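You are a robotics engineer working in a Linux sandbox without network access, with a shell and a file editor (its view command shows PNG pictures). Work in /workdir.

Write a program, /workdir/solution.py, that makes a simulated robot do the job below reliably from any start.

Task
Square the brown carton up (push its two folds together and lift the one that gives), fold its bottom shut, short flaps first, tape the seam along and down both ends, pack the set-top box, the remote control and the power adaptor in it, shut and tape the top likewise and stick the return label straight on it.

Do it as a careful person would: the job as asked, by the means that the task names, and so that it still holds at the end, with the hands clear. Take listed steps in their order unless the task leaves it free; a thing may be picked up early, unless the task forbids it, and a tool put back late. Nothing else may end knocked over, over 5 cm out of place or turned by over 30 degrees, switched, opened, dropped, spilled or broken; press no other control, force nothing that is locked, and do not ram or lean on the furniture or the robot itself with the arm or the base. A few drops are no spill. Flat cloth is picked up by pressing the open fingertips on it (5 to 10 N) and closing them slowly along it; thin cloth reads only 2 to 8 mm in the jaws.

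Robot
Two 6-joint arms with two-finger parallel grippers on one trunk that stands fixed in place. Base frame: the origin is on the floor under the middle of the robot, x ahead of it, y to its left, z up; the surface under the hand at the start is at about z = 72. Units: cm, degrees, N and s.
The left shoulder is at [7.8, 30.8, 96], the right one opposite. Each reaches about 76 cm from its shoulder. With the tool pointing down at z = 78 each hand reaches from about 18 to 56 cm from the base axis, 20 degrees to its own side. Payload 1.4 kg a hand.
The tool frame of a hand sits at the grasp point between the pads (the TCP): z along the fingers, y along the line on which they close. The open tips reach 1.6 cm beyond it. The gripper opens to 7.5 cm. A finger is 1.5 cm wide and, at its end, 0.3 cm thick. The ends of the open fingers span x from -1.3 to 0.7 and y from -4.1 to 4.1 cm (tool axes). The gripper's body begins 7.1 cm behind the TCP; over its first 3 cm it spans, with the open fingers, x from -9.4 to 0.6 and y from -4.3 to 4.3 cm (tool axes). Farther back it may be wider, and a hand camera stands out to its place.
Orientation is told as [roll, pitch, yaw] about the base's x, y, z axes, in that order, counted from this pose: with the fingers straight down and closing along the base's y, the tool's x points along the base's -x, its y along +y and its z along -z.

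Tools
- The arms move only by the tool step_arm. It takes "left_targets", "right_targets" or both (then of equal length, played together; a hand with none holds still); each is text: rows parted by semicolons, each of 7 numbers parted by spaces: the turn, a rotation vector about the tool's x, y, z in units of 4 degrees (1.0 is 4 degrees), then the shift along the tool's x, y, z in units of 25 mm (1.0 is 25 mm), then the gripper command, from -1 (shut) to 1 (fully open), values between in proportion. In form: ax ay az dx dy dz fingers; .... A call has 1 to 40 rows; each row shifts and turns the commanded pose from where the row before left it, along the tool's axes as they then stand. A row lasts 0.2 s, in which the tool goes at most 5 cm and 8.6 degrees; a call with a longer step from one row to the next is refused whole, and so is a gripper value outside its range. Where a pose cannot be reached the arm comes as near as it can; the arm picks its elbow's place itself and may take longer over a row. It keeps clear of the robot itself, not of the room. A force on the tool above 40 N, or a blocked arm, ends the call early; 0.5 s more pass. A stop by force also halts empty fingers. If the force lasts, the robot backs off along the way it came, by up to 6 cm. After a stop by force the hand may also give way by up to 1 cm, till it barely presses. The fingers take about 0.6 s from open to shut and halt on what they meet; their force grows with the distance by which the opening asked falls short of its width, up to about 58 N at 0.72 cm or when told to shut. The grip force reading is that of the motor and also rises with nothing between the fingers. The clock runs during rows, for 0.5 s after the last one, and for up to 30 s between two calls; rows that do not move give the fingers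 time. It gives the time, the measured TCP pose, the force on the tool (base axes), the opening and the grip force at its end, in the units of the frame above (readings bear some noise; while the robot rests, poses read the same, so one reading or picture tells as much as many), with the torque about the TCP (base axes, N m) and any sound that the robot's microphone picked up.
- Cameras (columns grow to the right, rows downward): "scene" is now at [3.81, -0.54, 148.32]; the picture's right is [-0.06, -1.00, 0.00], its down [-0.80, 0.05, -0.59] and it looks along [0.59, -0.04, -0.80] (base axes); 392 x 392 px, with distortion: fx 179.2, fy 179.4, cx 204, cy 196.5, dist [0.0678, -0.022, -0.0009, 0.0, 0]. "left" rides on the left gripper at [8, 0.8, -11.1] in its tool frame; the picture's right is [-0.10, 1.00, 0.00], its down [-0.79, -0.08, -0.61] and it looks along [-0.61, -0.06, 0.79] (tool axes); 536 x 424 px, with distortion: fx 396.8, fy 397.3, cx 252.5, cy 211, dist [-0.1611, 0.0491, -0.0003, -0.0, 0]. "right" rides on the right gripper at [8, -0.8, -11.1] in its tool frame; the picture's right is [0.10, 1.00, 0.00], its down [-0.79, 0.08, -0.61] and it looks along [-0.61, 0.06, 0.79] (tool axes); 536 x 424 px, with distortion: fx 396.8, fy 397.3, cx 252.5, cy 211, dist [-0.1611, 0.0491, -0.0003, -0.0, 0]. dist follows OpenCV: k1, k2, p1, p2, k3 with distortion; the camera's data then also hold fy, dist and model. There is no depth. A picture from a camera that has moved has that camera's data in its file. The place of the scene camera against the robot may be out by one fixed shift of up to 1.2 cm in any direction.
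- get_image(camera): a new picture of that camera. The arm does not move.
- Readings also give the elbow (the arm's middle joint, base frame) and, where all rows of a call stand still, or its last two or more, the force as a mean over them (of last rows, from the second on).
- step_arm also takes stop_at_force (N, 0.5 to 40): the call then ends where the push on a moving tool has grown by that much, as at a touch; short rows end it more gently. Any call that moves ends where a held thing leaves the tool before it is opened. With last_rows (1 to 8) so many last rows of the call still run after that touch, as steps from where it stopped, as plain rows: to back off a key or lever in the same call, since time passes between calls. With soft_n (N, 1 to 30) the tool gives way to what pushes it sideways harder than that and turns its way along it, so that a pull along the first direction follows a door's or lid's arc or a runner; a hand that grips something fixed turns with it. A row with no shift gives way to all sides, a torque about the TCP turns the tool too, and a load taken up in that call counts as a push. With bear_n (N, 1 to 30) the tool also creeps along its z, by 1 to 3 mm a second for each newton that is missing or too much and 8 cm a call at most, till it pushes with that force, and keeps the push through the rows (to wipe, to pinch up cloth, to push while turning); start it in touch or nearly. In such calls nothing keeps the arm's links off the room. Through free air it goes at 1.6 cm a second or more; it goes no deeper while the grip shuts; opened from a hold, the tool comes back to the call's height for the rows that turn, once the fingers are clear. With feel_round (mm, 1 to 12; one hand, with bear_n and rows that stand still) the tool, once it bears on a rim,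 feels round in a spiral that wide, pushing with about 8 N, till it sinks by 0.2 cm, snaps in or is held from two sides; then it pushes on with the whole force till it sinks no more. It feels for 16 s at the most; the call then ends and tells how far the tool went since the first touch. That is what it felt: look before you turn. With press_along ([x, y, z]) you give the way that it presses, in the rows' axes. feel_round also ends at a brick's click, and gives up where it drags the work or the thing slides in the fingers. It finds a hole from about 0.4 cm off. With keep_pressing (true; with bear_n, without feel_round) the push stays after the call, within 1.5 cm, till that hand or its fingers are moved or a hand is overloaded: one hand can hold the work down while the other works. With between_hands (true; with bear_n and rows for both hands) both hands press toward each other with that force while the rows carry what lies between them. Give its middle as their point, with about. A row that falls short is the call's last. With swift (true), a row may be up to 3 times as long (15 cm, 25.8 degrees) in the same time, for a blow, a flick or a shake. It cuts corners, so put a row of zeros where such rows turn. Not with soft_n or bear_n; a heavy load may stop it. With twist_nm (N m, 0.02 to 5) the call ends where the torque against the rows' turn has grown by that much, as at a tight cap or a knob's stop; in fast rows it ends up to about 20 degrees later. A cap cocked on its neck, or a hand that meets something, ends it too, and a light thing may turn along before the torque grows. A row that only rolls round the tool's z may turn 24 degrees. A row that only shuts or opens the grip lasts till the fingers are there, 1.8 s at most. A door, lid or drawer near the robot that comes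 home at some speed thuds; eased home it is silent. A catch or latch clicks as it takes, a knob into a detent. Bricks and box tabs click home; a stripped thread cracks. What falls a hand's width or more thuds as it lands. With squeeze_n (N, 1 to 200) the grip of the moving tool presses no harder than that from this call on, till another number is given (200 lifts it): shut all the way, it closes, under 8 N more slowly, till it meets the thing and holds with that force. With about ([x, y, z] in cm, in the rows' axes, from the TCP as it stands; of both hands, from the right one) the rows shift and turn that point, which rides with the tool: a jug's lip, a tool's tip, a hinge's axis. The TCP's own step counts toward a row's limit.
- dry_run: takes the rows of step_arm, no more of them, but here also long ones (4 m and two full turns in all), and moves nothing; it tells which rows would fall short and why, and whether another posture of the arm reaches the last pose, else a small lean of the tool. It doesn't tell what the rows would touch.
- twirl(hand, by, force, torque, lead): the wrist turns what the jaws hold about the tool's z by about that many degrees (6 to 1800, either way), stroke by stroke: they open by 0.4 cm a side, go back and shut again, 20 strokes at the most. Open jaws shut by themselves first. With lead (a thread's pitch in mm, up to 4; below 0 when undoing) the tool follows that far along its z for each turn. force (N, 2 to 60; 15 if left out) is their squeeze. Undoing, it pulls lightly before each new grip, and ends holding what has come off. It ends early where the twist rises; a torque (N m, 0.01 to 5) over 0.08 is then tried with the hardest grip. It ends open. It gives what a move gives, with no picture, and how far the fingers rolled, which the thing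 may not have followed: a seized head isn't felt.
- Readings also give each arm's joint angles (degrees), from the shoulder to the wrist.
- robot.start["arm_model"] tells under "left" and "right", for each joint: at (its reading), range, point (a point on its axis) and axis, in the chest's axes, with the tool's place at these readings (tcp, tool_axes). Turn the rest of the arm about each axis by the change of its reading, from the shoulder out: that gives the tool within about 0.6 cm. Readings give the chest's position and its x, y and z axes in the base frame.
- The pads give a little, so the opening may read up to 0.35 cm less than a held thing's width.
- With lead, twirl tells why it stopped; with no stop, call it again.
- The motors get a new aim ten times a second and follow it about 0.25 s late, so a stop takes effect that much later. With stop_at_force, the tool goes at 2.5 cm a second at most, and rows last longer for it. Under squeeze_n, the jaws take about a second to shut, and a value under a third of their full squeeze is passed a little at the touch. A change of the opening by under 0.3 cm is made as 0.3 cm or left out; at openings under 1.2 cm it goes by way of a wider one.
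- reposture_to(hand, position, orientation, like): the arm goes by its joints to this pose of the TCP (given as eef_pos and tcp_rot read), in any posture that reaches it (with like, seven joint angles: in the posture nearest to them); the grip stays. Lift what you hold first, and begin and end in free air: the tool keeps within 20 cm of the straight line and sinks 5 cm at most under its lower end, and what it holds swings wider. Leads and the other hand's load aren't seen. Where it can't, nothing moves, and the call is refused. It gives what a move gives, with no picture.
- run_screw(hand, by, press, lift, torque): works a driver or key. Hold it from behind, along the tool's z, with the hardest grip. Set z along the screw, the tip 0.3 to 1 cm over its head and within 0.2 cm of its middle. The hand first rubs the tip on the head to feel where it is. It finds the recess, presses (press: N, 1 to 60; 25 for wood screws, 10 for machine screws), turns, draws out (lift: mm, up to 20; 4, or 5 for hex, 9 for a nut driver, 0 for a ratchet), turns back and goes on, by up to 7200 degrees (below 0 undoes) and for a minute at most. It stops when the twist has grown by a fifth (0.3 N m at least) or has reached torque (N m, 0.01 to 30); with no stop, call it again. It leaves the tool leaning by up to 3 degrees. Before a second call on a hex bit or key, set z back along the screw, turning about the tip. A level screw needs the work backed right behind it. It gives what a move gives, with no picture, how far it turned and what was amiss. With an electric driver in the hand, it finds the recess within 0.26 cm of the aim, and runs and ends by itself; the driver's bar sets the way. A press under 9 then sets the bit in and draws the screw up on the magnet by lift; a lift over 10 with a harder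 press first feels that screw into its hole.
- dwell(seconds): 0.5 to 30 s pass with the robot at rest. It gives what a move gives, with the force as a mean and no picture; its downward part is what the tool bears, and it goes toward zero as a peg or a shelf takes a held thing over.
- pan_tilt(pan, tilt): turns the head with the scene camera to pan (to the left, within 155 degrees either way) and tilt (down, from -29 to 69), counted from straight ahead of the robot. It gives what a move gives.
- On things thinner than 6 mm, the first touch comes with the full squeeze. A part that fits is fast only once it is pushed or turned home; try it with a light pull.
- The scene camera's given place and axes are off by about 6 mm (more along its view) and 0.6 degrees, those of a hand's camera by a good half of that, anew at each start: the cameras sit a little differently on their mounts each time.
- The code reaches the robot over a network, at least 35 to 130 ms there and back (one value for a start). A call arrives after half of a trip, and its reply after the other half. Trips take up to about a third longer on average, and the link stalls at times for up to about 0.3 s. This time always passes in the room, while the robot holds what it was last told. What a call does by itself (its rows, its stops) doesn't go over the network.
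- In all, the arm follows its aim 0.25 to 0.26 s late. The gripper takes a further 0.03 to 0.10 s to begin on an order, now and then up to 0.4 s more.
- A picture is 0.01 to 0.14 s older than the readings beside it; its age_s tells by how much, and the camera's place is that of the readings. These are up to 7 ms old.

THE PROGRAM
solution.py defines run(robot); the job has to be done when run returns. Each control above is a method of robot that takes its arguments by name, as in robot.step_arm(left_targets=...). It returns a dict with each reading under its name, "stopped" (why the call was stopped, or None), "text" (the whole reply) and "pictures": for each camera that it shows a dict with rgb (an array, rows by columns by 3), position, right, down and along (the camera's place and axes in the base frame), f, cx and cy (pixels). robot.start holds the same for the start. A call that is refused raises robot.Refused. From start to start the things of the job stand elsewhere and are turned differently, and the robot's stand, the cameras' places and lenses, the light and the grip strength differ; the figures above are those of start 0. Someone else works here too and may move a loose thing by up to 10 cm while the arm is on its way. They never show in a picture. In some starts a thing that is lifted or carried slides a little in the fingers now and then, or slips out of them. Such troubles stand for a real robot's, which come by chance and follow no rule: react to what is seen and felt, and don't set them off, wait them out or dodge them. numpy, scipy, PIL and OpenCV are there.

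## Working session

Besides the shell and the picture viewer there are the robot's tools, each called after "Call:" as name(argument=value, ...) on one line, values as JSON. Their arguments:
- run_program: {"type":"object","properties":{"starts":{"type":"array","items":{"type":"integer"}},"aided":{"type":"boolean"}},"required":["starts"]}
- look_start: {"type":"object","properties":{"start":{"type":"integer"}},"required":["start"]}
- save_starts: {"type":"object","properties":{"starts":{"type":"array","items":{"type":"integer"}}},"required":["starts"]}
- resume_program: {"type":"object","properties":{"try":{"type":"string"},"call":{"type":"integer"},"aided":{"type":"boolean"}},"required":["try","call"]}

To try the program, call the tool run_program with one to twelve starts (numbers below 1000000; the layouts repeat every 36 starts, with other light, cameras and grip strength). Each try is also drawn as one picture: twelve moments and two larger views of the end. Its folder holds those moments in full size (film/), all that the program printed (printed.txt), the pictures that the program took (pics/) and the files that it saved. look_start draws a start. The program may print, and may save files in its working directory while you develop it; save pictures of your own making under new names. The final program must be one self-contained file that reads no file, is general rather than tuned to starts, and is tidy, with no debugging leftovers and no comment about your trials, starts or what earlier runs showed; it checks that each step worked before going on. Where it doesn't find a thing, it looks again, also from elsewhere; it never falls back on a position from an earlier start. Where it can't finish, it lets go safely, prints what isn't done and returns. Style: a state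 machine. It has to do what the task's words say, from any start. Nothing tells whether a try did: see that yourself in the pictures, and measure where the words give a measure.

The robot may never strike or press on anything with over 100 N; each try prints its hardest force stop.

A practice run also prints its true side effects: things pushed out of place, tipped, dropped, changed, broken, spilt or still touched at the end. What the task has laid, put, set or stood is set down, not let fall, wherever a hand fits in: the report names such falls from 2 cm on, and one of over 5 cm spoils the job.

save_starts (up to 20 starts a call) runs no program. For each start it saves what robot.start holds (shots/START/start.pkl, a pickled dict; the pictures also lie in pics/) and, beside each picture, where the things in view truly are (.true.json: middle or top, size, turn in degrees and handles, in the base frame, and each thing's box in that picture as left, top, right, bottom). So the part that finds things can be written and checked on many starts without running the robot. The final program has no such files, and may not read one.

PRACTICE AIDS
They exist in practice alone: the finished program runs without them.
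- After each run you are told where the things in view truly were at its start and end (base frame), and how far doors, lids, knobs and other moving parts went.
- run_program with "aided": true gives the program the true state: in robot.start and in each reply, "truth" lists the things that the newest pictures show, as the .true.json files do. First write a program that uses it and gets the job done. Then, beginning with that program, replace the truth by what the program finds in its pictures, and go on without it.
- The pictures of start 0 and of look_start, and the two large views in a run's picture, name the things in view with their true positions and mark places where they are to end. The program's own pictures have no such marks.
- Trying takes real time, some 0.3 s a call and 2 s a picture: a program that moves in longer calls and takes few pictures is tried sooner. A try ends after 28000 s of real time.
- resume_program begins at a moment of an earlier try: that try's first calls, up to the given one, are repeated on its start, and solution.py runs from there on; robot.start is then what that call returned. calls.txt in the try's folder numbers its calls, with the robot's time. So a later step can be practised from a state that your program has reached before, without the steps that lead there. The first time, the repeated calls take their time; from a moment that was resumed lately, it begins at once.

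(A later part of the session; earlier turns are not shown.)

```bash
cd /workdir && cat src/job.py src/dev.py
```

```text
# ---------------------------------------------------------------- the job

class Job(Handler):
    """Each state does one step, checks it and returns the next state."""

    WORK_YAWS, TAPE_YAWS, LABEL_YAWS = (95, 85, 105), (130, 124, 136), (130, 115, 145, 100)
    FOLD_HEIGHTS = (0.96, 0.9, 0.78, 1.02, 0.85, 0.68)
    MOST_VISITS = {"make_room": 12, "square": 12, "tumble": 12, "pack": 14}

    def __init__(self, robot):
        super().__init__(robot)
        self.visits = collections.Counter()

    def survey(self):
        self.rest()
        self.arms.reply = self.arms.robot.pan_tilt(pan=-18, tilt=58)
        views = self.views()
        self.table = Table(views[0])
        for thing in self.things():
            self.locate(thing, views)
        flat = self.eyes.calibrate(self.carton, self.obstacles() + [Block.between((0, -200, 0), (200, 200, TABLE + 8))])
        if flat is None:
            raise Trouble("the cameras do not agree")
        self.carton, views = flat, self.views()
        self.table = Table(views[0])
        for thing in self.things()[1:]:
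            self.locate(thing, views)
        self.taping = [Grasp("right", *next(self.gun.holds()))]
        self.parking = vec(self.table.front + 22, self.table.right, 0)
        return self.stow_gun

    def shift_gun(self, wanted, ideal):
        self.rest()
        self.look_round()
        plan = self.plan_relay(self.gun, wanted, ideal)
        if plan is None:
            raise Trouble("the tape gun is out of reach")
        self.pick(self.gun, plan[0])
        self.gun_home = self.gun_home or self.gun.but()
        self.put("right", plan[1])

    def stow_gun(self):
        """Lays the gun far back at the table's right end, out of the way of the flat carton."""
        self.shift_gun([Grasp("right", *hold) for hold in self.gun.holds()], vec(80, self.table.right - 10, 0))
        return self.make_room

    def fetch_gun(self):
        """Lays the gun ready, turned so that it can be taken for taping."""
        self.shift_gun(self.taping, self.parking)
        self.rest()
        return self.fold_short

    def make_room(self):
        """Drags the flat carton to where both hands get at its folds."""
        self.rest()
        self.look_round()
        flat = self.carton

        def cost(place):
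            return 0.5 * abs(place.at[0] - 43) + 0.3 * abs(place.at[1] + 21) + 0.3 * abs(place.yaw + 90)

        def spares(place):
            yield 2.5 + min(self.space(flat, flat.towards(place, k / 6)) for k in range(1, 6))
            yield self.plan_squaring(place)[1]

        goal, spare = best_of(self.places(flat, np.arange(37, 56, 3), np.arange(-42, -12, 2), (-90, -82, -98), cost, 1), spares, 1.9)
        if self.plan_squaring(flat)[1] > np.clip(spare - 1, 0.2, 0.6) and (goal is None or cost(flat) < cost(goal) + 4):
            return self.square
        if spare < 0.9:
            self.clear_area(flat.but(at=vec(max(43, self.table.front + 12), self.table.left - 46, 0), yaw=-90))
            return self.make_room
        goal = flat.towards(goal, min(1, 50 / abs(goal.yaw - flat.yaw + 1e-6)))
        pairs = [{"left": -point, "right": point} for point in (11 * X, vec(9, -8, 0), vec(9, 8, 0), -9 * Y, 9 * Y)]
        self.drag(flat, goal, best_of(pairs, lambda points: [self.plan_drag(flat, goal, points)[1]], 1.0)[0], 6)
        return self.make_room

    def clear_area(self, place):
        """Moves the item that is most in the way of a place for the carton."""
        item = min((item for item in self.items if item.floor == TABLE), key=lambda item: clearance(item.balls(), place.blocks()))
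        self.reserved = [Block(block.centre, block.size + 4, block.R) for block in place.blocks()]
        try:
            self.relay(item, [Grasp(hand, *hold) for hold in item.holds() for hand in SIDE], item.at)
        finally:
            self.reserved = []

    def square(self):
        """Pushes the folds together, lifts the one that gives and bends the walls past square, as they spring back.

        The carton opens only under a push right at its creases, so each try takes the fold at another height."""
        arms, flat = self.arms, self.carton
        self.look_round()
        pitch, spare = self.plan_squaring(flat)
        if spare < 0:
            return self.make_room
        raised = dict.fromkeys(SIDE, 0.0)

        def stop(angle, push=0.0, down=0.0, off=0.0, up=0.0):
            return {hand: squaring_aim(hand, flat, pitch[hand], angle, push, down).but((raised[hand] + up) * Z - SIDE[hand] * off * heading(flat.yaw))
                    for hand in SIDE}

        def squeeze(*rows):
            self.through([stop(*row) for row in rows], speed=1, hold=1)
            if arms.lag("left") + arms.lag("right") < -3:
                raise Trouble("a finger has slipped off its fold")
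            return norm(arms.now("left").tip - arms.now("right").tip)

        self.come_to(flat, stop(2, off=1.3, up=5))
        along = heading(flat.yaw)
        self.go(stop(2, off=1.3, up=1.3), speed=2)
        arms.settle(*SIDE)
        self.go({hand: aim.but((TABLE - 0.1 - aim.tip[2]) * Z, push=-2.5 * Z) for hand, aim in stop(2, off=1.3).items()}, speed=0.7, hold=1)
        raised = {hand: arms.now(hand).tip[2] - TABLE - 0.2 for hand in SIDE}
        if max(map(abs, raised.values())) > 0.9:
            raise Trouble("a finger has come down on something")
        height = arms.now("right").tip[2] + self.FOLD_HEIGHTS[self.visits["square"] % len(self.FOLD_HEIGHTS)]
        flat.at = flat.at - 1.3 * along
        self.go({"right": [stop(2, off=off, up=-0.3)["right"] for off in (2.6, -0.2)]}, speed=0.7)
        for _ in range(6):
            self.go({"right": [stop(2, off=off)["right"] for off in (0.6, 0.6, -0.2)]}, speed=0.5)
            error = arms.now("right").tip[2] - height
            if abs(error) < 0.08:
                break
            raised["right"] -= 0.8 * error
        squeeze((2, 3), (2, 8))
        span = squeeze((2, 12))
        if squeeze((3, 17), (9, 17), (20, 14), (36, 12)) > span - 0.9:
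            squeeze((20, 10), (2, 8), (2, 2))
            raise Trouble("the fold does not give")
        squeeze((50, 8), (70, 6), (82, 5, 3), (92, 3, 8))
        self.go({"left": [stop(2, off=off, up=up)["left"] for off, up in ((0, 0), (2, 1.5), (13.5, 6))]}, speed=2)
        self.go({"right": [stop(*row)["right"] for row in ((100, 2, 8), (110, 1, 7), (122, 0, 6), (135, 0, 6), (146, 0, 6))]}, speed=1)
        arms.dwell(15)
        self.go({"right": [stop(angle, off=off, up=off)["right"] for angle, off in ((138, 0), (124, 0.2), (110, 0.7), (97, 1.4), (85, 2.2))]}, speed=1.5)
        squared = Carton(flat.at - 7.5 * along, flat.yaw + 180).but(known=True)
        self.carton = squared.but()
        self.rest()
        self.look_round([squared, flat])
        if isinstance(self.carton, FlatCarton):
            raise Trouble("the carton has fallen flat again")
        return self.tumble

    def tumble(self):
        """Looks how the carton lies, and tips it a quarter turn away from the robot unless the right end is up."""
        carton = self.carton
        if not carton.taped:
            self.look_round([carton.but(tumbles=k) for k in (0, 1)])
        else:
            tumbles = ("taped", "plain", "open").index(carton.top_in(self.look_round())) + 1
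            self.look_round([carton.but(tumbles=tumbles, skew=0.0, flaps=np.full(4, 90.0 * (tumbles == 1)))])
        if carton.tumbles == (3 if carton.taped else 1):
            return self.pack if carton.taped else self.fetch_gun

        def tumble_room(place):
            return self.plan_clamp(place, place.tumbled())[1]

        def short_room(place):
            return self.plan_folding(place, SHORT_FLAPS)[1]

        next_room = (short_room, tumble_room, self.packing_room)[carton.tumbles]
        goal, _ = self.plan_station(carton.tumbled(), self.WORK_YAWS, next_room)
        if goal is None or self.plan_clamp(carton, goal)[1] < 0.2:
            self.make_ready(self.WORK_YAWS, tumble_room)
            goal, _ = self.plan_station(carton.tumbled(), self.WORK_YAWS, next_room)
        if goal is None:
            raise Trouble("there is no room to turn the carton")
        self.lead(goal)
        return self.tumble

    def fold_short(self):
        self.look_round()
        self.make_ready(self.WORK_YAWS, lambda place: self.plan_folding(place, SHORT_FLAPS)[1])
        self.fold(SHORT_FLAPS, SHORT_FOLD, 87)
        return self.fold_long

    def fold_long(self):
        self.look_round()
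        self.make_ready(self.TAPE_YAWS, lambda place: min(self.plan_taping(place)[2], self.plan_folding(place, LONG_FLAPS)[1]))
        self.fold(LONG_FLAPS, LONG_FOLD, 53)
        return self.tape

    def tape(self):
        """Runs the gun up one end wall, along the seam and down the other, while the left hand holds the flaps down."""
        arms, carton = self.arms, self.carton
        self.look_round()
        self.make_ready(self.TAPE_YAWS, lambda place: self.plan_taping(place)[2])
        self.take(self.gun, self.taping, self.parking)
        straddle, steady, _ = self.plan_taping(carton)

        def roll(*rows):
            arms.heard = ""
            self.through([{"right": roller_aim(carton, *row)} for row in rows], speed=0.7, hold=2)
            self.check_hold("right")
            return arms.heard

        arms.travel({"right": roller_aim(carton, -17, 3, -10)}, self.obstacles())
        self.come_to(carton, {"left": straddle_aim(carton, straddle, 7.5)})
        self.go({"left": straddle_aim(carton, straddle, 6), "right": roller_aim(carton, *TAPE_UP[0])}, speed=1.5)
        arms.settle(*SIDE)
        self.go({"left": [straddle_aim(carton, straddle, up, push) for up, push in ((3.7, 2), (2.2, 7), (0.7, 12), (0.5, 15))]}, speed=1)
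        if "rip" not in roll(*TAPE_UP[1:]):
            raise Trouble("the tape has not stuck to the end wall")
        roll(*TAPE_ON)
        left = arms.aim["left"]
        self.go({"left": [left.slack(), left.slack(3 * Z + 2 * carton.along, 0)]}, speed=1)
        arms.travel({"left": steady_aim(carton, steady, 3)}, self.obstacles(carton) + [carton.body()])
        arms.settle("left")
        self.go({"left": steady_aim(carton, steady, 0, 15)}, speed=1)
        roll(*TAPE_DOWN)
        up = TAPE_DOWN[-1][1]
        for _ in range(6):
            rest = arms.now("right").point[2] - carton.height - TAIL
            if rest < 0.3:
                break
            up -= min(0.7 * rest + 0.1, 1.2)
            roll((12.4, up, 47, -4.5, 1))
        cut = any("snap" in roll((12.4, up, lean, -4, 1)) for lean in (41, 35, 29, 21))
        roll(*TAPE_OFF)
        self.go({"left": [steady_aim(carton, steady, 0), steady_aim(carton, steady, 4).but(2 * carton.away)]}, speed=1)
        self.put("right", self.gun)
        self.rest()
        if carton.top_in(self.look_round()) != "taped":
            raise Trouble("the tape does not hold the flaps")
        carton.flaps = np.full(4, 90.0)
        if not cut:
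            raise Trouble("the tape's end is loose")
        return self.tumble if carton.tumbles == 1 else self.peel

    def packing_room(self, place):
        return min(self.packing_grasps(self.items[0], place)[1] + 0.3, self.plan_folding(place, SHORT_FLAPS)[1])

    def pack(self):
        """Lowers the next item into the carton."""
        arms, carton = self.arms, self.carton
        item = next((item for item in self.items if item.floor == TABLE), None)
        if item is None:
            return self.fold_short
        self.rest()
        self.look_round()
        self.locate(item, self.views())
        self.make_ready(self.WORK_YAWS, self.packing_room)
        hand = self.take(item, self.packing_grasps(item, carton)[0], vec(38, 2, 0))
        grasp = self.held[hand][1]
        place, lean, _ = self.plan_packing(item, grasp, carton)
        self.come_to(carton, {hand: packing_way(grasp, place, carton, lean)[0]})
        self.check_hold(hand)
        place, lean, _ = self.plan_packing(item, grasp, carton)
        way = packing_way(grasp, place, carton, lean)
        for aim in way[:-1]:
            self.go({hand: aim}, speed=1.5)
            arms.settle(hand, tries=1)
        self.go({hand: way[-1].but(-0.3 * Z)}, speed=0.6)
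        self.release(hand, place, item.width + 0.9)
        self.go({hand: packing_way(grasp, place, carton, lean, item.width + 0.9)[-2::-1]}, speed=1.5)
        return self.pack

    def peel(self):
        """Pinches the label's free end and draws it off the feeder."""
        arms, feeder = self.arms, self.feeder
        self.rest()
        self.look_round()
        self.make_ready(self.LABEL_YAWS, lambda place: min(self.plan_labelling(place)[-1], self.home_room(place)))
        self.come_to(feeder, {"left": self.eyes.lookouts("left", feeder.point(0 * X), self.obstacles(), 1, (20, 30), (40, 80))[0]})
        R, *self.laying, spare = self.plan_labelling(self.carton)
        if spare < -0.8:
            raise Trouble("the label is out of reach")
        arms.grip("left", 2.5)
        arms.travel({"left": peeling_aim(feeder, R, 5, 2.5)}, self.obstacles())
        self.check_unmoved(feeder)
        self.go({"left": peeling_aim(feeder, R, 2.5, 2.5)}, speed=1)
        arms.settle("left")
        for back in (0, 0.6):
            self.go({"left": peeling_aim(feeder, R, back, 2.5)}, speed=0.5)
            arms.settle("left")
            arms.grip("left", 0)
            if arms.opening("left") < 0.2:
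                break
            arms.grip("left", 2.5)
        else:
            raise Trouble("the fingers catch the feeder's lip")
        self.go({"left": peeling_aim(feeder, R, 9.5)}, speed=0.7)
        feeder.shows = False
        arms.load["left"] = Load(placed(Block(4.5 * unit(R[:, 2] * (1, 0, 1)), (8, 6, 3)).balls(3), TIP, R.T))
        return self.stick

    def stick(self):
        """Lays the label on the carton, sets it straight, tacks its far end down and lets go of the near one."""
        arms, (laying, across, pressing) = self.arms, self.laying
        hover = label_place(self.carton, across)
        self.come_to(self.carton, {"left": laying_aim(hover, laying, 8), "right": dab_aim(hover, pressing, 5, up=9)})
        place = label_place(self.carton, across)
        self.label, aim, arms.load["left"] = place.but(raised=1.5), place, Load()
        for _ in range(3):
            self.go({"left": laying_aim(aim, laying, 6)}, speed=1)
            arms.settle("left")
            self.go({"left": [laying_aim(aim, laying, up) for up in (4, 3, 2, 1)]}, speed=0.5)
            if not self.spot(self.label, self.views("right"), within=6):
                self.go({"left": laying_aim(aim, laying, 8)}, speed=1)
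                return self.peel
            if abs(self.label.yaw - place.yaw) < 2.5 and abs((self.label.at - place.at) @ self.carton.away) < 0.6:
                break
            self.go({"left": [laying_aim(aim, laying, up) for up in (2, 4, 6)]}, speed=0.7)
            twist = place.yaw - self.label.yaw
            aim = aim.but(at=place.at + turn(Z, twist) @ (aim.at - self.label.at), yaw=aim.yaw + twist)
        self.go({"right": dab_aim(self.label, pressing, 4, up=2)}, speed=1.5)
        arms.settle("right")
        self.go({"right": dabs(self.label, pressing, (4, 2.4, 0.6), (0,))[:-2]}, speed=1)
        self.go({"left": laying_aim(aim, laying, 1, 1.0)}, hold=3)
        self.go({"left": laying_aim(aim, laying, 1.3, 1.0, 3)}, speed=0.4)
        self.go({"left": laying_aim(aim, laying, 5, 1.0, 5), "right": dab_aim(self.label, pressing, 0.6, up=2)}, speed=1)
        self.label.raised = 0.0
        return self.press

    def press(self):
        """Presses the label on all over."""
        pressing = self.laying[2]
        self.rest("left")
        self.come_to(self.label, {"right": dab_aim(self.label, pressing, 4, up=8)})
        self.go({"right": dab_aim(self.label, pressing, 0, up=2)}, speed=1.5)
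        self.go({"right": dabs(self.label, pressing, (0, -1.4, -2.8, -4.2, 1.4, 2.8, 4.2), (0, 2, -2))}, speed=1.2)
        self.go({"right": dab_aim(self.label, pressing, 4, up=8)}, speed=2)
        self.look_closely(self.label, "right")
        if abs(wrap(self.label.yaw - self.carton.yaw, 180)) > 6:
            print("the label sits askew")
        self.label.pressed = True
        self.rest()
        return self.return_gun

    def return_gun(self):
        self.look_round()
        self.make_ready(self.LABEL_YAWS, self.home_room)
        home = self.gun_home
        wanted = [grasp for grasp in (Grasp("right", *hold) for hold in self.gun.holds()) if self.grasp_room(grasp, self.gun, home) > 0.2]
        self.put(self.take(self.gun, wanted, self.parking), home)
        self.gun_home = None
        self.rest()
        return None

    def undone(self):
        """The parts of the job that are still to do."""
        carton, squared = self.carton, isinstance(self.carton, Carton)
        parts = {"square the carton up": squared, "shut and tape its bottom": squared and carton.taped,
                 **{f"pack the {item.name}": item.floor > TABLE for item in self.items},
                 "shut and tape its top": squared and carton.tumbles == 3 and carton.flaps.min() == 90,
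                 "stick the label on": self.label is not None and self.label.pressed, "put the tape gun back": self.gun_home is None}
        return [part for part, done in parts.items() if not done]

    def step(self, state):
        """Runs a state. After trouble the hands let go, and the same state comes again."""
        troubles = (Trouble, self.arms.robot.Refused)
        try:
            return state()
        except troubles as trouble:
            print(f"{state.__name__}: {trouble}")
        try:
            self.let_go()
        except troubles as trouble:
            print(f"letting go: {trouble}")
        return state

    def run(self, state):
        while state is not None and self.visits[state.__name__] < self.MOST_VISITS.get(state.__name__, 6):
            self.visits[state.__name__] += 1
            state = self.step(state)
        print("Not done: " + ", ".join(self.undone()) if self.undone() else "The carton is packed, taped and labelled.")


def run(robot):
    job = Job(robot)
    job.run(job.survey)


import pickle, base64, time, io, zlib
np.set_printoptions(precision=2, suppress=True, linewidth=200)
def f1(v): return ' '.join('%.1f' % x for x in np.ravel(v))
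def to_rpy(R): return Rotation.from_matrix(R @ DOWN).as_euler("xyz", degrees=True)
def frame(T):
    g = lambda n: T.get('brown carton ' + n if n else 'brown carton')
    u = next(vec(*g(n)['axis']) * s for n, s in (('back bottom flap', 1), ('front bottom flap', -1), ('back top flap', -1), ('front top flap', 1)) if g(n))
    v = next(-vec(*g(n)['axis']) for n in ('left wall', 'back wall', 'right wall') if g(n))
    u = unit(u); v = unit(v - (v @ u) * u); w = np.cross(u, v)
    cs = [vec(*g(n)['centre']) + o for n, o in (('left wall', 10.85 * u), ('right wall', -10.85 * u)) if g(n)] or [vec(*g(n)['centre']) + o for n, o in (('back wall', -7.6 * w), ('', 7.6 * w)) if g(n)]
    return np.mean(cs, 0), u, v, w
class Spy:
    def __init__(s, robot, n=0): s._r, s.n, s.start, s.T, s.log, s.Refused = robot, n, robot.start, {}, [], robot.Refused
    def __getattr__(s, k):
        f = getattr(s._r, k)
        def g(*a, **kw):
            s.n += 1; r = f(*a, **kw)
            if r.get('truth'): s.T = {t['name']: t for t in r['truth']}; s.log.append((s.n, s.T))
            if r.get('stopped'): print('STOP', s.n, r['stopped'].replace('the force on the tool passed its limit','force')[11:].split(' (the read')[0].split(';')[0])
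            for l in r.get('text', '').split('\n'):
                if 'out of reach' in l: print('  #%d' % s.n, l[:5], l[50:110])
                elif 'heard' in l and set(l[7:].split(', ')) != {'rip'}: print('#%d' % s.n, l[7:50], end='; ')
            s.last = r
            return r
        return g
class Plain(pickle.Pickler):
    def reducer_override(s, o):
        if isinstance(o, Spy): return str, ('ROBOT',)
        if type(o).__module__ == Aim.__module__ and not isinstance(o, type) and hasattr(o, '__dict__') and not callable(o): return dict, ({'__cls': type(o).__name__, '__d': o.__dict__},)
        return NotImplemented
def revive(o, robot, seen=None):
    seen = {} if seen is None else seen
    if isinstance(o, str) and o == 'ROBOT': return robot
    if isinstance(o, dict):
        if '__cls' in o:
            if id(o) not in seen:
                seen[id(o)] = x = object.__new__(globals()[o['__cls']]); x.__dict__.update(revive(o['__d'], robot, seen))
                if isinstance(x, Block): x.__init__(x.centre, x.size, x.R)
            return seen[id(o)]
        return {k: revive(v, robot, seen) for k, v in o.items()}
    if isinstance(o, (list, tuple)): return type(o)(revive(v, robot, seen) for v in o)
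    return o
RESUME = []; AWAY = True
QUIET = ('stow_gun', 'fetch_gun', 'peel', 'stick', 'return_gun'); STOP_AT = None; MOST_TROUBLES = 0; TRACE = SLOW = SHOW = ()
class Dev(Job):
    def let_go(s):
        s.troubles = getattr(s, 'troubles', 0) + 1
        if s.troubles > MOST_TROUBLES: s.say('gave up'); s.gave_up = True; return
        super().let_go()
    def undone(s): return super().undone()[:1]
    def finish(s):
        if AWAY:
            try: s.arms.robot.pan_tilt(pan=150, tilt=-20)
            except Exception: pass
    def say(s, *a, **k): print(*a, flush=True, **k)
    def true_carton(s):
        T = s.arms.robot.T
        try: c, u, v, w = frame(T)
        except Exception: return '?'
        g = lambda n: T.get('brown carton ' + n, {}).get('now')
        sk = g('left wall') or g('right wall') or 180 - (g('back wall') or 180)
        if isinstance(s.carton, FlatCarton):
            if 'brown carton inside' not in T: return 'flat? w%.0f' % sk
            t = T['brown carton inside']; return 'flat e[%s %.1f] w%.0f' % (f1((s.carton.at - vec(*t['top']) - 4.2 * heading(t['yaw'] + 90) - 7.5 * heading(t['yaw']) - s.gauge)[:2]), s.carton.yaw - t['yaw'], sk)
        end = 'bottom' if s.carton.tumbles < 2 else 'top'
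        fl = ','.join('-' if g(f'{n} {end} flap') is None else '%.0f' % g(f'{n} {end} flap') for n in ('left', 'right', 'front', 'back'))
        return 'T%d @%.0f,%.0f,%.0f e[%s %.1f] w%.0f/%.0f f%s' % (s.carton.tumbles, *s.carton.at[:2], s.carton.yaw, f1(s.carton.centre - c - s.gauge), wrap(s.carton.yaw - bearing(u), 180), sk, 90 + s.carton.skew, fl)
    def go(s, ways, **o):
        try: super().go(ways, **o)
        finally:
            if s.name in TRACE:
                last = {h: w[-1] if isinstance(w, list) else w for h, w in ways.items()}
                s.say(s.arms.robot.n, ' | '.join('%s z%.1f d[%s] P[%s] F[%s] r%.0f' % (h[0], s.arms.now(h).tip[2], f1(s.arms.now(h).p + s.arms.now(h).R @ a.at - a.point), ' '.join('%.0f' % x for x in a.push), ' '.join('%.0f' % x for x in s.arms.reply[h + '_force']), norm(rotvec(s.arms.now(h).R @ a.R.T))) for h, a in last.items()))
            if s.name in SHOW: s.arms.robot.get_image(camera='scene'); s.say('   ', s.tilt())
    def through(s, stops, **o):
        if s.name in SLOW:
            for x in stops: s.go(x, **{k: v for k, v in o.items() if k != 'hold'}); s.arms.robot.get_image(camera='scene'); s.say('   ', s.tilt())
        else: super().through(stops, **o)
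    def tilt(s):
        try: c, u, v, w = frame(s.arms.robot.T); return 'c[%s] v[%s] %s' % (f1(c + s.gauge), f1(v), s.true_carton().split(' w')[1])
        except Exception: return '?'
    def onlabel(s):
        T = s.arms.robot.T; L = T.get('return label')
        try: c, u, v, w = frame(T); u = u * np.sign(u @ s.carton.along)
        except Exception: return '?'
        return L and 'L[%s] y%.0f t%s' % (f1(np.array([u, np.cross(u, Z), Z]) @ (vec(*L['centre']) - c)), wrap(L['yaw'] - 90 - bearing(u), 180), L.get('tilt'))
    def inbox(s):
        T = s.arms.robot.T; c = s.carton
        return ' '.join('%s[%s %.0f]' % (t.name[:3], f1(np.array([c.along, c.away, Z]) @ (vec(*T[t.name]['centre']) + s.gauge - level(c.at, TABLE))), wrap(T[t.name]['yaw'] - c.yaw, 180)) for t in s.items if t.name in T and t.floor > TABLE)
    def step(s, state):
        s.name = name = state.__name__; n = s.arms.robot.n
        b = io.BytesIO(); Plain(b).dump((s, name)); open('mark_%d.pkl' % n, 'wb').write(zlib.compress(b.getvalue()))
        s.count[name] = s.count.get(name, 0) + 1
        if getattr(s, 'gave_up', 0) or any(x in (name, (name, s.count[name])) for x in (STOP_AT if isinstance(STOP_AT, list) else [STOP_AT])): return None
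        try: return super().step(state)
        except Exception as e:
            import traceback; s.say('CRASH', repr(e)[:200], [(f.name, f.line[:50]) for f in traceback.extract_tb(e.__traceback__)[-3:]])
        finally:
            if name == 'survey' and 'brown carton inside' in s.arms.robot.T:
                t = s.arms.robot.T['brown carton inside']; s.gauge = level(s.carton.at - vec(*t['top']) - 4.2 * heading(t['yaw'] + 90) - 7.5 * heading(t['yaw'])); s.say('gauge', f1(s.gauge[:2]))
            elif s.arms.robot.T and name == 'pack': s.say('%d pack:' % n, s.true_carton(), s.inbox())
            elif s.arms.robot.T and name == 'press': s.say('%d press:' % n, s.onlabel())
            elif s.arms.robot.T and name in QUIET: s.say('%d %s;' % (n, name), end=' ')
            elif s.arms.robot.T: s.say('%d %s:' % (n, name), s.true_carton())
            else: s.say('%d %s' % (n, name), end='; ')
def run(robot):
    spy = Spy(robot)
    for t, n, blob in RESUME:
        if abs(robot.start['t'] - t) < 0.3 or len(RESUME) == 1:
            spy.n = n; job, name = revive(pickle.loads(zlib.decompress(base64.b64decode(blob))), spy); job.arms.reply = robot.start; job.count = {}; job.troubles = 0; job.visits = collections.Counter()
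            job.run(getattr(job, name)); return job.finish()
    job = Dev(spy); job.gauge = np.zeros(3); job.count = {}
    job.run(job.survey); job.finish()
```

```bash
cd /workdir && cat src/core.py src/body.py src/arms.py
```

```text
"""Erects, fills, tapes and labels a carton with two soft arms. Units: cm, degrees, N."""
import collections
import copy
import functools
import itertools
import math

import cv2
import numpy as np
from scipy.optimize import least_squares
from scipy.sparse.csgraph import dijkstra
from scipy.spatial.distance import cdist
from scipy.spatial.transform import Rotation

# ---------------------------------------------------------------- geometry

X, Y, Z = np.eye(3)
DOWN = np.diag([-1.0, 1.0, -1.0])
TABLE = 72.0


class Trouble(Exception):
    """A step did not come out as it should."""


def vec(*values):
    return np.array(values, float)


def norm(v):
    return math.sqrt(np.dot(v, v))


def unit(v):
    return np.asarray(v, float) / (norm(v) + 1e-12)


def level(v, z=0.0):
    return vec(v[0], v[1], z)


def wrap(angle, period=360.0):
    return (angle + period / 2) % period - period / 2


def heading(angle):
    return vec(math.cos(math.radians(angle)), math.sin(math.radians(angle)), 0)


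def bearing(v):
    return math.degrees(math.atan2(v[1], v[0]))


def from_rotvec(v):
    return cv2.Rodrigues(np.radians(v))[0]


def rotvec(R):
    return np.degrees(Rotation.from_matrix(R).as_rotvec())


def turn(axis, angle):
    return from_rotvec(unit(axis) * angle)


def axes(z, x):
    """Tool frame with the fingers along z and the camera's side towards x."""
    z = unit(z)
    x = unit(np.asarray(x, float) - np.dot(x, z) * z)
    return np.column_stack([x, np.cross(z, x), z])


def leaning(out, angle, side=X, side_angle=0.0):
    """The way of fingers that point down, with the wrist leant towards out and towards side."""
    return unit(-Z - math.tan(math.radians(angle)) * out - math.tan(math.radians(side_angle)) * side)


def best_of(options, scores, enough=np.inf):
    """The option whose worst score is highest, and that score; scores(option) yields them one by one."""
    best, top = None, -np.inf
    for option in options:
        worst = np.inf
        for score in scores(option):
            worst = min(worst, score)
            if worst <= top:
                break
        if worst > top:
            best, top = option, worst
            if top >= enough:
                break
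    return best, top


class Block:
    """A box in the room: its middle, axes and size."""

    CORNERS = np.array(list(itertools.product((-0.5, 0.5), repeat=3)))
    FACES = [(0, 1, 3, 2), (4, 5, 7, 6), (0, 1, 5, 4), (2, 3, 7, 6), (0, 2, 6, 4), (1, 3, 7, 5)]

    def __init__(self, centre, size, R=np.eye(3)):
        self.centre, self.size, self.R = np.asarray(centre, float), np.asarray(size, float), R
        self.planes = np.column_stack([R.T, -R.T @ self.centre])

    @classmethod
    def between(cls, low, high):
        return cls(np.add(low, high) / 2, np.subtract(high, low))

    @property
    def yaw(self):
        return bearing(self.R[:, 0])

    def placed(self, origin, R):
        return Block(origin + R @ self.centre, self.size, R @ self.R)

    def faces(self):
        return (self.centre + (self.CORNERS * self.size) @ self.R.T)[self.FACES, :]

    def balls(self, step=2.0):
        """Points on the faces, as balls of no radius."""
        grid = np.array(list(itertools.product(*[np.linspace(-0.5, 0.5, max(2, round(s / step) + 1)) for s in self.size])))
        points = self.centre + (grid[np.abs(grid).max(1) > 0.499] * self.size) @ self.R.T
        return np.c_[points, np.zeros(len(points))]


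def gaps(balls, blocks):
    """How far each ball (x, y, z, radius) lies outside each block."""
    x, y, z = (np.abs(np.array([block.planes for block in blocks]) @ np.vstack([balls[:, :3].T, np.ones(len(balls))]))
               - np.array([block.size for block in blocks])[..., None] / 2).transpose(1, 0, 2)
    inside = np.maximum(np.maximum(x, y), z)
    return np.where(inside < 0, inside, np.sqrt(np.maximum(x, 0) ** 2 + np.maximum(y, 0) ** 2 + np.maximum(z, 0) ** 2)) - balls[:, 3]


def placed(balls, origin, R):
    moved = balls.copy()
    moved[:, :3] = origin + balls[:, :3] @ R.T
    return moved


def clearance(balls, blocks):
    return float(gaps(balls, blocks).min()) if len(blocks) else 99.0


def apart(a, b):
    return float((cdist(a[:, :3], b[:, :3]) - a[:, 3:] - b[:, 3]).min())


# ---------------------------------------------------------------- the arms' build

SIDE = {"left": 1.0, "right": -1.0}
OTHER = {"left": "right", "right": "left"}
LIMITS = np.array([[-148, 173], [-88, 118], [2, 175], [-88, 88], [2, 178], [-118, 118]], float)
SHOULDER = vec(6, -30, 96)
MIRROR = np.diag([1.0, -1.0, 1.0])
TOOL_ZERO = np.array([[1.0, 0, 0], [0, 0, 1], [0, -1, 0]])
UPPER_ARM, FOREARM, WRIST = 26.4, math.hypot(6.0, 24.5), 7.4
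FOREARM_BEND = math.degrees(math.atan2(6.0, 24.5))
TIP = vec(-0.3, 0, 1.6)


def shoulder(hand):
    return SHOULDER * (1, -SIDE[hand], 1)


def solve_arm(hand, p, R):
    """The six joint angles of a pose and their least margin to a limit in degrees (below 0: out of reach)."""
    if hand == "left":
        p, R = MIRROR @ p, MIRROR @ R @ MIRROR
    w = p - 16.63 * R[:, 2] - 4.4 * R[:, 0] - SHOULDER
    swing = math.atan2(w[1], w[0])
    c, s = math.cos(swing), math.sin(swing)
    M = np.array([[c, s, 0], [-s, c, 0], [0, 0, 1]]) @ R @ TOOL_ZERO.T
    pitch = math.atan2(M[0, 1], M[2, 1])
    r, h = math.hypot(w[0], w[1]) - 2.0 - WRIST * math.sin(pitch), w[2] - WRIST * math.cos(pitch)
    d = math.hypot(r, h)
    bend = math.acos(max(-1.0, min(1.0, (d * d - UPPER_ARM ** 2 - FOREARM ** 2) / (2 * UPPER_ARM * FOREARM))))
    lift = math.degrees(math.atan2(r, h) - math.atan2(FOREARM * math.sin(bend), UPPER_ARM + FOREARM * math.cos(bend)))
    elbow = math.degrees(bend) + FOREARM_BEND
    q = vec(math.degrees(swing), lift, elbow, wrap(math.degrees(pitch) - lift - elbow),
            math.degrees(math.acos(max(-1.0, min(1.0, M[1, 1])))), math.degrees(math.atan2(M[1, 0], -M[1, 2])))
    return q, float(min((q - LIMITS[:, 0]).min(), (LIMITS[:, 1] - q).min(), 6.0 * (UPPER_ARM + FOREARM - d)))


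def arm_joints(hand, q):
    """Where the shoulder, the elbow, its outer corner and the two wrist joints lie."""
    swing, a, b, c = np.radians((q[0], q[1], q[1] + q[2], q[1] + q[2] + q[3]))
    r, h = np.cumsum([(2.0, 0.0), (UPPER_ARM * math.sin(a), UPPER_ARM * math.cos(a)), (-6 * math.cos(b), 6 * math.sin(b)),
                      (24.5 * math.sin(b), 24.5 * math.cos(b)), (WRIST * math.sin(c), WRIST * math.cos(c))], 0).T
    return shoulder(hand) + np.column_stack([r * math.cos(swing), -SIDE[hand] * r * math.sin(swing), h])


def arm_pose(hand, q):
    """Pose of the TCP at these joint angles."""
    R = turn(Z, q[0]) @ turn(Y, q[1] + q[2] + q[3]) @ turn(X, q[4]) @ turn(Y, q[5]) @ TOOL_ZERO
    if hand == "left":
        R = MIRROR @ R @ MIRROR
    return arm_joints(hand, q)[-1] + 16.63 * R[:, 2] + 4.4 * R[:, 0], R


def jacobian(hand, q):
    """Shift (cm) and turn (degrees) of the TCP for each degree of each joint."""
    p, R = arm_pose(hand, q)
    moved = [arm_pose(hand, q + 0.01 * e) for e in np.eye(6)]
    return np.array([np.r_[p2 - p, rotvec(R2 @ R.T)] for p2, R2 in moved]).T / 0.01


class Aim:
    """A pose for the TCP, the opening of the jaws, and the push to give at a point of the tool."""

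    def __init__(self, p, R, gap=None, push=(0, 0, 0), at=TIP):
        self.p, self.R, self.gap = np.asarray(p, float), R, gap
        self.push, self.at = np.asarray(push, float), np.asarray(at, float)

    @property
    def tip(self):
        return self.p + self.R @ TIP

    @property
    def point(self):
        return self.p + self.R @ self.at

    def but(self, shift=(0, 0, 0), gap=None, push=None):
        return Aim(self.p + shift, self.R, self.gap if gap is None else gap, self.push if push is None else push, self.at)

    def slack(self, shift=(0, 0, 0), gap=None):
        return self.but(shift, gap, (0, 0, 0))

    def towards(self, other, share):
        R = self.R @ from_rotvec(share * rotvec(self.R.T @ other.R))
        p = (1 - share) * (self.p + self.R @ other.at) + share * other.point - R @ other.at
        return Aim(p, R, other.gap, (1 - share) * self.push + share * other.push, other.at)


def tip_at(point, R, gap=0.0, push=(0, 0, 0)):
    return Aim(np.asarray(point, float) - R @ TIP, R, gap, push)


def margin(hand, aim):
    return solve_arm(hand, aim.p, aim.R)[1]


# ---------------------------------------------------------------- room for the arms

def finger_balls():
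    depth = np.arange(0, 7.4, 1.2)
    back, thick = np.interp(depth, (0, 5.5, 7.3), (-1.2, -4.5, -9)), np.interp(depth, (0, 2, 7), (0.3, 0.7, 3))
    return np.array([(x, y, 1.6 - d, 0) for d, b, t in zip(depth, back, thick)
                     for x in np.linspace(b, 0.7, round((0.7 - b) / 2) + 1) for y in (0, t)])


FINGER = finger_balls()
PALM = Block.between((-9.4, -5, -10), (0.6, 5, -7.1)).balls(3.0)
HAND_BODY = np.r_[PALM, Block.between((6.7, -2, -12.6), (9.5, 2, -9.8)).balls(3.0),
                  np.linspace((-4.4, 0, -13, 3.8), (-4.4, 0, -17, 3.8), 2), np.linspace((0, 0, -16, 0.5), (6, 0, -12.5, 0.5), 4)]
LINK_RADIUS = 4.2
LINK_SHARES = np.r_[np.linspace(*np.eye(5)[:2], 5)[2:], np.linspace(*np.eye(5)[2:4], 6), np.eye(5)[4:]]
LEVERS = np.radians((55, 55, 42, 24, 20, 12))
STAND = Block.between((-30, -50, 0), (16.5, 50, 85.5))
TRUNK = [Block((0, y, 96), (27, 17, 30)) for y in (-30, 30)] + [Block((0, 0, 120), (12, 14, 80))]
TABLE_TOP = Block.between((-200, -200, 0), (200, 200, TABLE))
NOTHING = np.zeros((0, 4))


@functools.lru_cache(64)
def hand_outline(gap, skip):
    finger = FINGER[FINGER[:, 2] <= 1.6 - skip] + (0, gap / 2, 0, 0)
    return np.concatenate([finger, finger * (1, -1, 1, 1), HAND_BODY])


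def hand_balls(aim, skip=0.0, held=NOTHING):
    """Outline of a hand and of what it holds, without the last centimetres of its fingers."""
    return placed(np.concatenate([hand_outline(round(aim.gap or 0.0, 1), skip), held]), aim.p, aim.R)


def link_balls(hand, q):
    return np.column_stack([LINK_SHARES @ arm_joints(hand, q), np.full(len(LINK_SHARES), LINK_RADIUS)])


def arm_balls(hand, aim, held=NOTHING):
    return np.concatenate([hand_balls(aim, held=held), link_balls(hand, solve_arm(hand, aim.p, aim.R)[0])])


def room(hand, aim, blocks, touched=(), held=NOTHING, other=None, ease=5.0):
    """What a pose has to spare: from the joints' limits (ease degrees count as a centimetre), from things,
    from the other arm and, beyond the fingertips, from what they touch."""
    q, reach = solve_arm(hand, aim.p, aim.R)
    spare = min(reach / ease - 0.4, 2.5)
    if spare < -0.4:
        return spare - 3
    own, links = hand_balls(aim, held=held), link_balls(hand, q)
    whole = np.concatenate([own, links])
    spare = min(spare, clearance(own, TRUNK), clearance(whole, [STAND, *blocks]) - 0.3)
    if spare > -1 and len(touched):
        balls = np.concatenate([hand_balls(aim, 2.0), links])
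        scale = 8 / np.minimum(np.abs((balls[:, :3] - aim.tip) @ aim.R[:, 2]) + (balls[:, 3] > 0) * 8 + 0.1, 8)
        spare = min(spare, (gaps(balls, touched) * scale).min())
    if spare > -1 and other is not None:
        spare = min(spare, apart(whole, other) - 1.5)
    return float(spare)


def postures(hand, point, tilts=range(0, 76, 8), rolls=(0, 45, -45, 90, -90)):
    """Tool frames for a hand at a point: every lean of the fingers, with a few rolls about them."""
    back = unit(level(shoulder(hand) - point))
    upright = axes(-Z, back)
    for tilt in tilts:
        for way in np.arange(0, 360, max(12, 500 / (tilt + 1))):
            leaning = turn(turn(Z, way) @ np.cross(Z, back), tilt) @ upright
            for roll in rolls:
                yield leaning @ turn(Z, roll)


def rest_aim(hand):
    """Beside the table, out of the head camera's sight."""
    return Aim(*arm_pose(hand, vec(-48, 8, 98, 72, 90, 0)))


def find_way(hand, start, goal, spare):
    """Joint angles to swing through from one aim to another; spare(aim) tells the room at a pose."""
    ends = [solve_arm(hand, aim.p, aim.R)[0] for aim in (start, goal)]
    tight = [spare(start), spare(goal)]

    def free(q):
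        aim = Aim(*arm_pose(hand, q), start.gap)
        need = min(1.8, *(s - 0.3 + 0.06 * np.abs(q - end) @ LEVERS for s, end in zip(tight, ends)))
        return spare(aim) >= need

    def passable(a, b):
        count = math.ceil(np.abs(a - b) @ LEVERS / 3.5) + 1
        return all(free(a + (b - a) * k / count) for k in sorted(range(1, count), key=lambda k: -(k & -k)))

    if passable(*ends):
        return ends[1:]
    rest = rest_aim(hand)
    seeds = ends + [solve_arm(hand, rest.p, rest.R)[0]]
    for aim, away in itertools.product((start, goal), (5, 11)):
        seeds += [solve_arm(hand, aim.p + away * way, aim.R)[0] for way in (Z, -aim.R[:, 2], unit(Z - aim.R[:, 2]))]
    for q, lift in itertools.product(ends, (5, 30)):
        seeds += [vec(q[0], lift, 85 - lift, 70, *q[4:]), vec(q[0], lift, 85 - lift, 70, 90, q[5] / 2)]
    nodes, known, rng = ends + [q for q in seeds[2:] if free(q)], {}, np.random.default_rng(0)
    for spread in (8, 14, 22, 30):
        guesses = rng.dirichlet(np.full(len(seeds), 0.15), 45) @ seeds + rng.normal(0, spread, (45, 6)) - (0, spread, 0, 0, 0, 0)
        nodes += [q for q in guesses if free(q)]
        cost = cdist(nodes * LEVERS, nodes * LEVERS) + 6
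        for (i, j), good in known.items():
            cost[i, j] = cost[j, i] = cost[i, j] * good
        for _ in range(70):
            before, path = dijkstra(cost, indices=0, return_predecessors=True)[1], [1]
            while path[0] > 0:
                path.insert(0, before[path[0]])
            if path[0] < 0:
                break
            for i, j in zip(path, path[1:]):
                if (i, j) not in known:
                    known[i, j] = passable(nodes[i], nodes[j])
                if not known[i, j]:
                    cost[i, j] = cost[j, i] = 0
                    break
            else:
                return [nodes[i] for i in path[1:]]
    raise Trouble(f"no free way for the {hand} arm")


def arm_parts(hand, aim):
    """The fingers, the palm, the rest of the hand and the links, each a group of balls with a convex outline."""
    balls, n = hand_balls(aim), len(FINGER)
    links = np.r_[[(*shoulder(hand), 5.0)], link_balls(hand, solve_arm(hand, aim.p, aim.R)[0])]
    return np.split(balls, (n, 2 * n, 2 * n + len(PALM))) + [links[k:k + 2] for k in range(len(links) - 1)]


# ---------------------------------------------------------------- moving the arms

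STIFFNESS = vec(78, 78, 78, 10, 10, 10)
FRICTION_LAG = vec(0.25, 0.7, 0.5, 0.45, 0.45, 0.4)
SAFE_LOW, SAFE_HIGH = LIMITS[:, 0] + vec(1, 1, 16, 0.7, 3, 1), LIMITS[:, 1] - vec(1, 1, 1, 0.7, 3, 1)
WIDEST = 7.5


class Load:
    """What a hand holds, in its tool frame: outline, weight and centre of mass."""

    def __init__(self, balls=NOTHING, weight=0.0, middle=TIP):
        self.balls, self.weight, self.middle = balls, weight, middle


class Arms:
    """Moves the soft arms: makes up for the joints' offsets and friction, and bends the command for a wanted push."""

    def __init__(self, robot):
        self.robot, self.reply, self.heard = robot, robot.start, ""
        self.offset = {hand: np.zeros(6) for hand in SIDE}
        self.trim = {hand: np.zeros(6) for hand in SIDE}
        self.load = {hand: Load() for hand in SIDE}
        self.gap = {hand: min(WIDEST, self.opening(hand)) for hand in SIDE}
        self.sent, self.aim, self.lead, self.last_q = {}, {}, {}, {}
        for hand in SIDE:
            self.resync(hand)

    def reading(self, hand):
        R = Rotation.from_euler("xyz", self.reply[hand + "_tcp_rot"], degrees=True).as_matrix() @ DOWN
        return vec(*self.reply[hand + "_eef_pos"]), R

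    def angles(self, hand):
        return solve_arm(hand, *self.reading(hand))[0] + self.offset[hand]

    def now(self, hand):
        return Aim(*arm_pose(hand, self.angles(hand)), self.opening(hand), at=self.aim[hand].at if hand in self.aim else TIP)

    def opening(self, hand):
        return float(self.reply[hand + "_opening"])

    def lag(self, hand):
        """How far a pushing hand has stayed short of its aim."""
        return float((self.aim[hand].point - self.now(hand).point) @ unit(self.aim[hand].push))

    def balls(self, hand):
        return arm_balls(hand, self.now(hand), self.load[hand].balls)

    def resync(self, hand):
        """Takes up the measured pose as the one to go on from."""
        self.sent[hand], self.aim[hand] = self.reading(hand), self.now(hand).but(gap=self.gap[hand])
        self.last_q[hand], self.lead[hand] = self.angles(hand), np.zeros(6)

    def command(self, hand, aim):
        q = np.clip(solve_arm(hand, aim.p, aim.R)[0], SAFE_LOW - 3, SAFE_HIGH + 3)
        self.lead[hand] = np.clip(self.lead[hand] + 2.0 * (q - self.last_q[hand]), -FRICTION_LAG, FRICTION_LAG)
        self.last_q[hand] = q
        bend, load = 0.0, self.load[hand]
        if aim.push.any() or load.weight:
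            torque = np.cross(aim.R @ aim.at, aim.push) + np.cross(aim.R @ load.middle, load.weight * Z)
            wrench = 0.01 * np.r_[np.degrees(aim.push + load.weight * Z), torque]
            bend = np.degrees(jacobian(hand, q).T @ wrench / STIFFNESS)
        return arm_pose(hand, np.clip(q - self.offset[hand] + self.lead[hand] + self.trim[hand] + bend, SAFE_LOW, SAFE_HIGH))

    def play(self, steps, slack=3.0, **options):
        """Runs equally long lists of aims; False if the robot stopped early or ended far short of them."""
        rows = {hand: [] for hand in steps}
        for aims in zip(*steps.values()):
            goal = {hand: self.command(hand, aim) for hand, aim in zip(steps, aims)}
            parts = max(math.ceil(max(norm(p - self.sent[hand][0]) / 4.8, norm(rotvec(self.sent[hand][1].T @ R)) / 8.3, 0.1))
                        for hand, (p, R) in goal.items())
            for hand, aim in zip(steps, aims):
                (p0, R0), (p, R) = self.sent[hand], goal[hand]
                if aim.gap is not None:
                    self.gap[hand] = aim.gap
                spin = rotvec(R0.T @ R) / parts
                for k in range(parts):
                    shift = (R0 @ from_rotvec(spin * k)).T @ (p - p0) / parts
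                    rows[hand].append(" ".join("%.5f" % v for v in (*spin / 4, *shift / 2.5, 2 * self.gap[hand] / WIDEST - 1)))
                self.sent[hand], self.aim[hand] = (p, R), aim.but(gap=self.gap[hand])
        for first in range(0, len(next(iter(rows.values()))), 40):
            targets = {hand + "_targets": "; ".join(r[first:first + 40]) for hand, r in rows.items()}
            self.reply = self.robot.step_arm(**targets, **options)
            self.heard += "".join(line for line in self.reply["text"].splitlines() if "heard" in line)
            if self.reply["stopped"] or "out of reach" in self.reply["text"]:
                for hand in steps:
                    self.resync(hand)
                if self.reply["stopped"] or any(norm(self.aim[hand].p - s[-1].p) > slack for hand, s in steps.items()):
                    return False
                return slack <= 1 or self.play({hand: s[-1:] for hand, s in steps.items()}, 1.0)
        return True

    def move(self, ways, speed=3.0, spin=7.0, hold=0, **options):
        """Straight moves through one or more aims for each hand; speed and spin are those of one row."""
        ways = {hand: way if isinstance(way, list) else [way] for hand, way in ways.items()}
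        steps, before = {hand: [] for hand in ways}, dict(self.aim)
        for aims in zip(*ways.values()):
            count = max(math.ceil(max(norm(aim.p - before[hand].p) / speed, norm(rotvec(before[hand].R.T @ aim.R)) / spin,
                                      norm(aim.push - before[hand].push) / 3.0, 0.1)) for hand, aim in zip(ways, aims))
            for hand, aim in zip(ways, aims):
                steps[hand] += [before[hand].towards(aim, k / count) for k in range(1, count + 1)]
                before[hand] = aim
        return self.play({hand: s + s[-1:] * hold for hand, s in steps.items()}, **options)

    def swing_steps(self, hand, way, goal, speed=4.0):
        """The aims of a move by the joints, with a short halt at each corner."""
        steps, q0 = [], self.last_q[hand]
        for q1 in way:
            poses = [arm_pose(hand, q0 + (q1 - q0) * k / 8) for k in range(9)]
            count = math.ceil(8 / speed * max(max(norm(p1 - p0), norm(rotvec(R0.T @ R1)) / 1.9, 0.01)
                                              for (p0, R0), (p1, R1) in zip(poses, poses[1:])))
            steps += [Aim(*arm_pose(hand, q0 + (q1 - q0) * min(k / count, 1))) for k in range(1, count + 2)]
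            q0 = q1
        return steps[:-1] + [goal]

    def settle(self, *hands, tolerance=0.2, tries=3):
        """Corrects what is left between the aims and the measured poses, in free air."""
        for _ in range(tries):
            off = [hand for hand in hands if norm(self.now(hand).point - self.aim[hand].point) > tolerance]
            if not off:
                return
            for hand in off:
                error = np.clip(self.last_q[hand] - self.angles(hand), -3, 3)
                wanted = np.where(np.abs(error) > 0.12, np.sign(error) * FRICTION_LAG, self.lead[hand])
                turned = np.abs(wanted - self.lead[hand]) > FRICTION_LAG
                self.trim[hand] = np.clip(self.trim[hand] + np.where(turned, 0.6, 0.9) * error, -4, 4)
                self.lead[hand] = np.where(turned, 0.6 * wanted, self.lead[hand])
            self.play({hand: [self.aim[hand]] for hand in off})

    def grip(self, hand, gap, **options):
        return self.play({hand: [self.aim[hand].but(gap=gap)] * 4}, **options)

    def dwell(self, seconds):
        self.reply = self.robot.dwell(seconds=seconds)

    def travel(self, goals, blocks):
        """Swings the hands to their aims, round the blocks and round each other."""
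        stands = {hand: self.balls(hand) for hand in SIDE}
        steps = {}
        for hand, goal in goals.items():
            held, other = self.load[hand].balls, stands[OTHER[hand]]
            start = self.aim[hand].but(gap=self.opening(hand))
            way = find_way(hand, start, goal.but(gap=start.gap), lambda aim: room(hand, aim, blocks, held=held, other=other, ease=1.5))
            steps[hand] = self.swing_steps(hand, way, goal)
            stands[hand] = arm_balls(hand, goal, held)
        longest = max(map(len, steps.values()))
        together = {hand: s + s[-1:] * (longest - len(s)) for hand, s in steps.items()}
        if len(steps) == 2 and all(apart(*(arm_balls(hand, together[hand][k], self.load[hand].balls) for hand in SIDE)) > 5
                                   for k in range(0, longest, 2)):
            arrived = self.play(together)
        else:
            arrived = all(self.play({hand: s}) for hand, s in steps.items())
        if not arrived:
            raise Trouble("an arm was stopped on its way")
```

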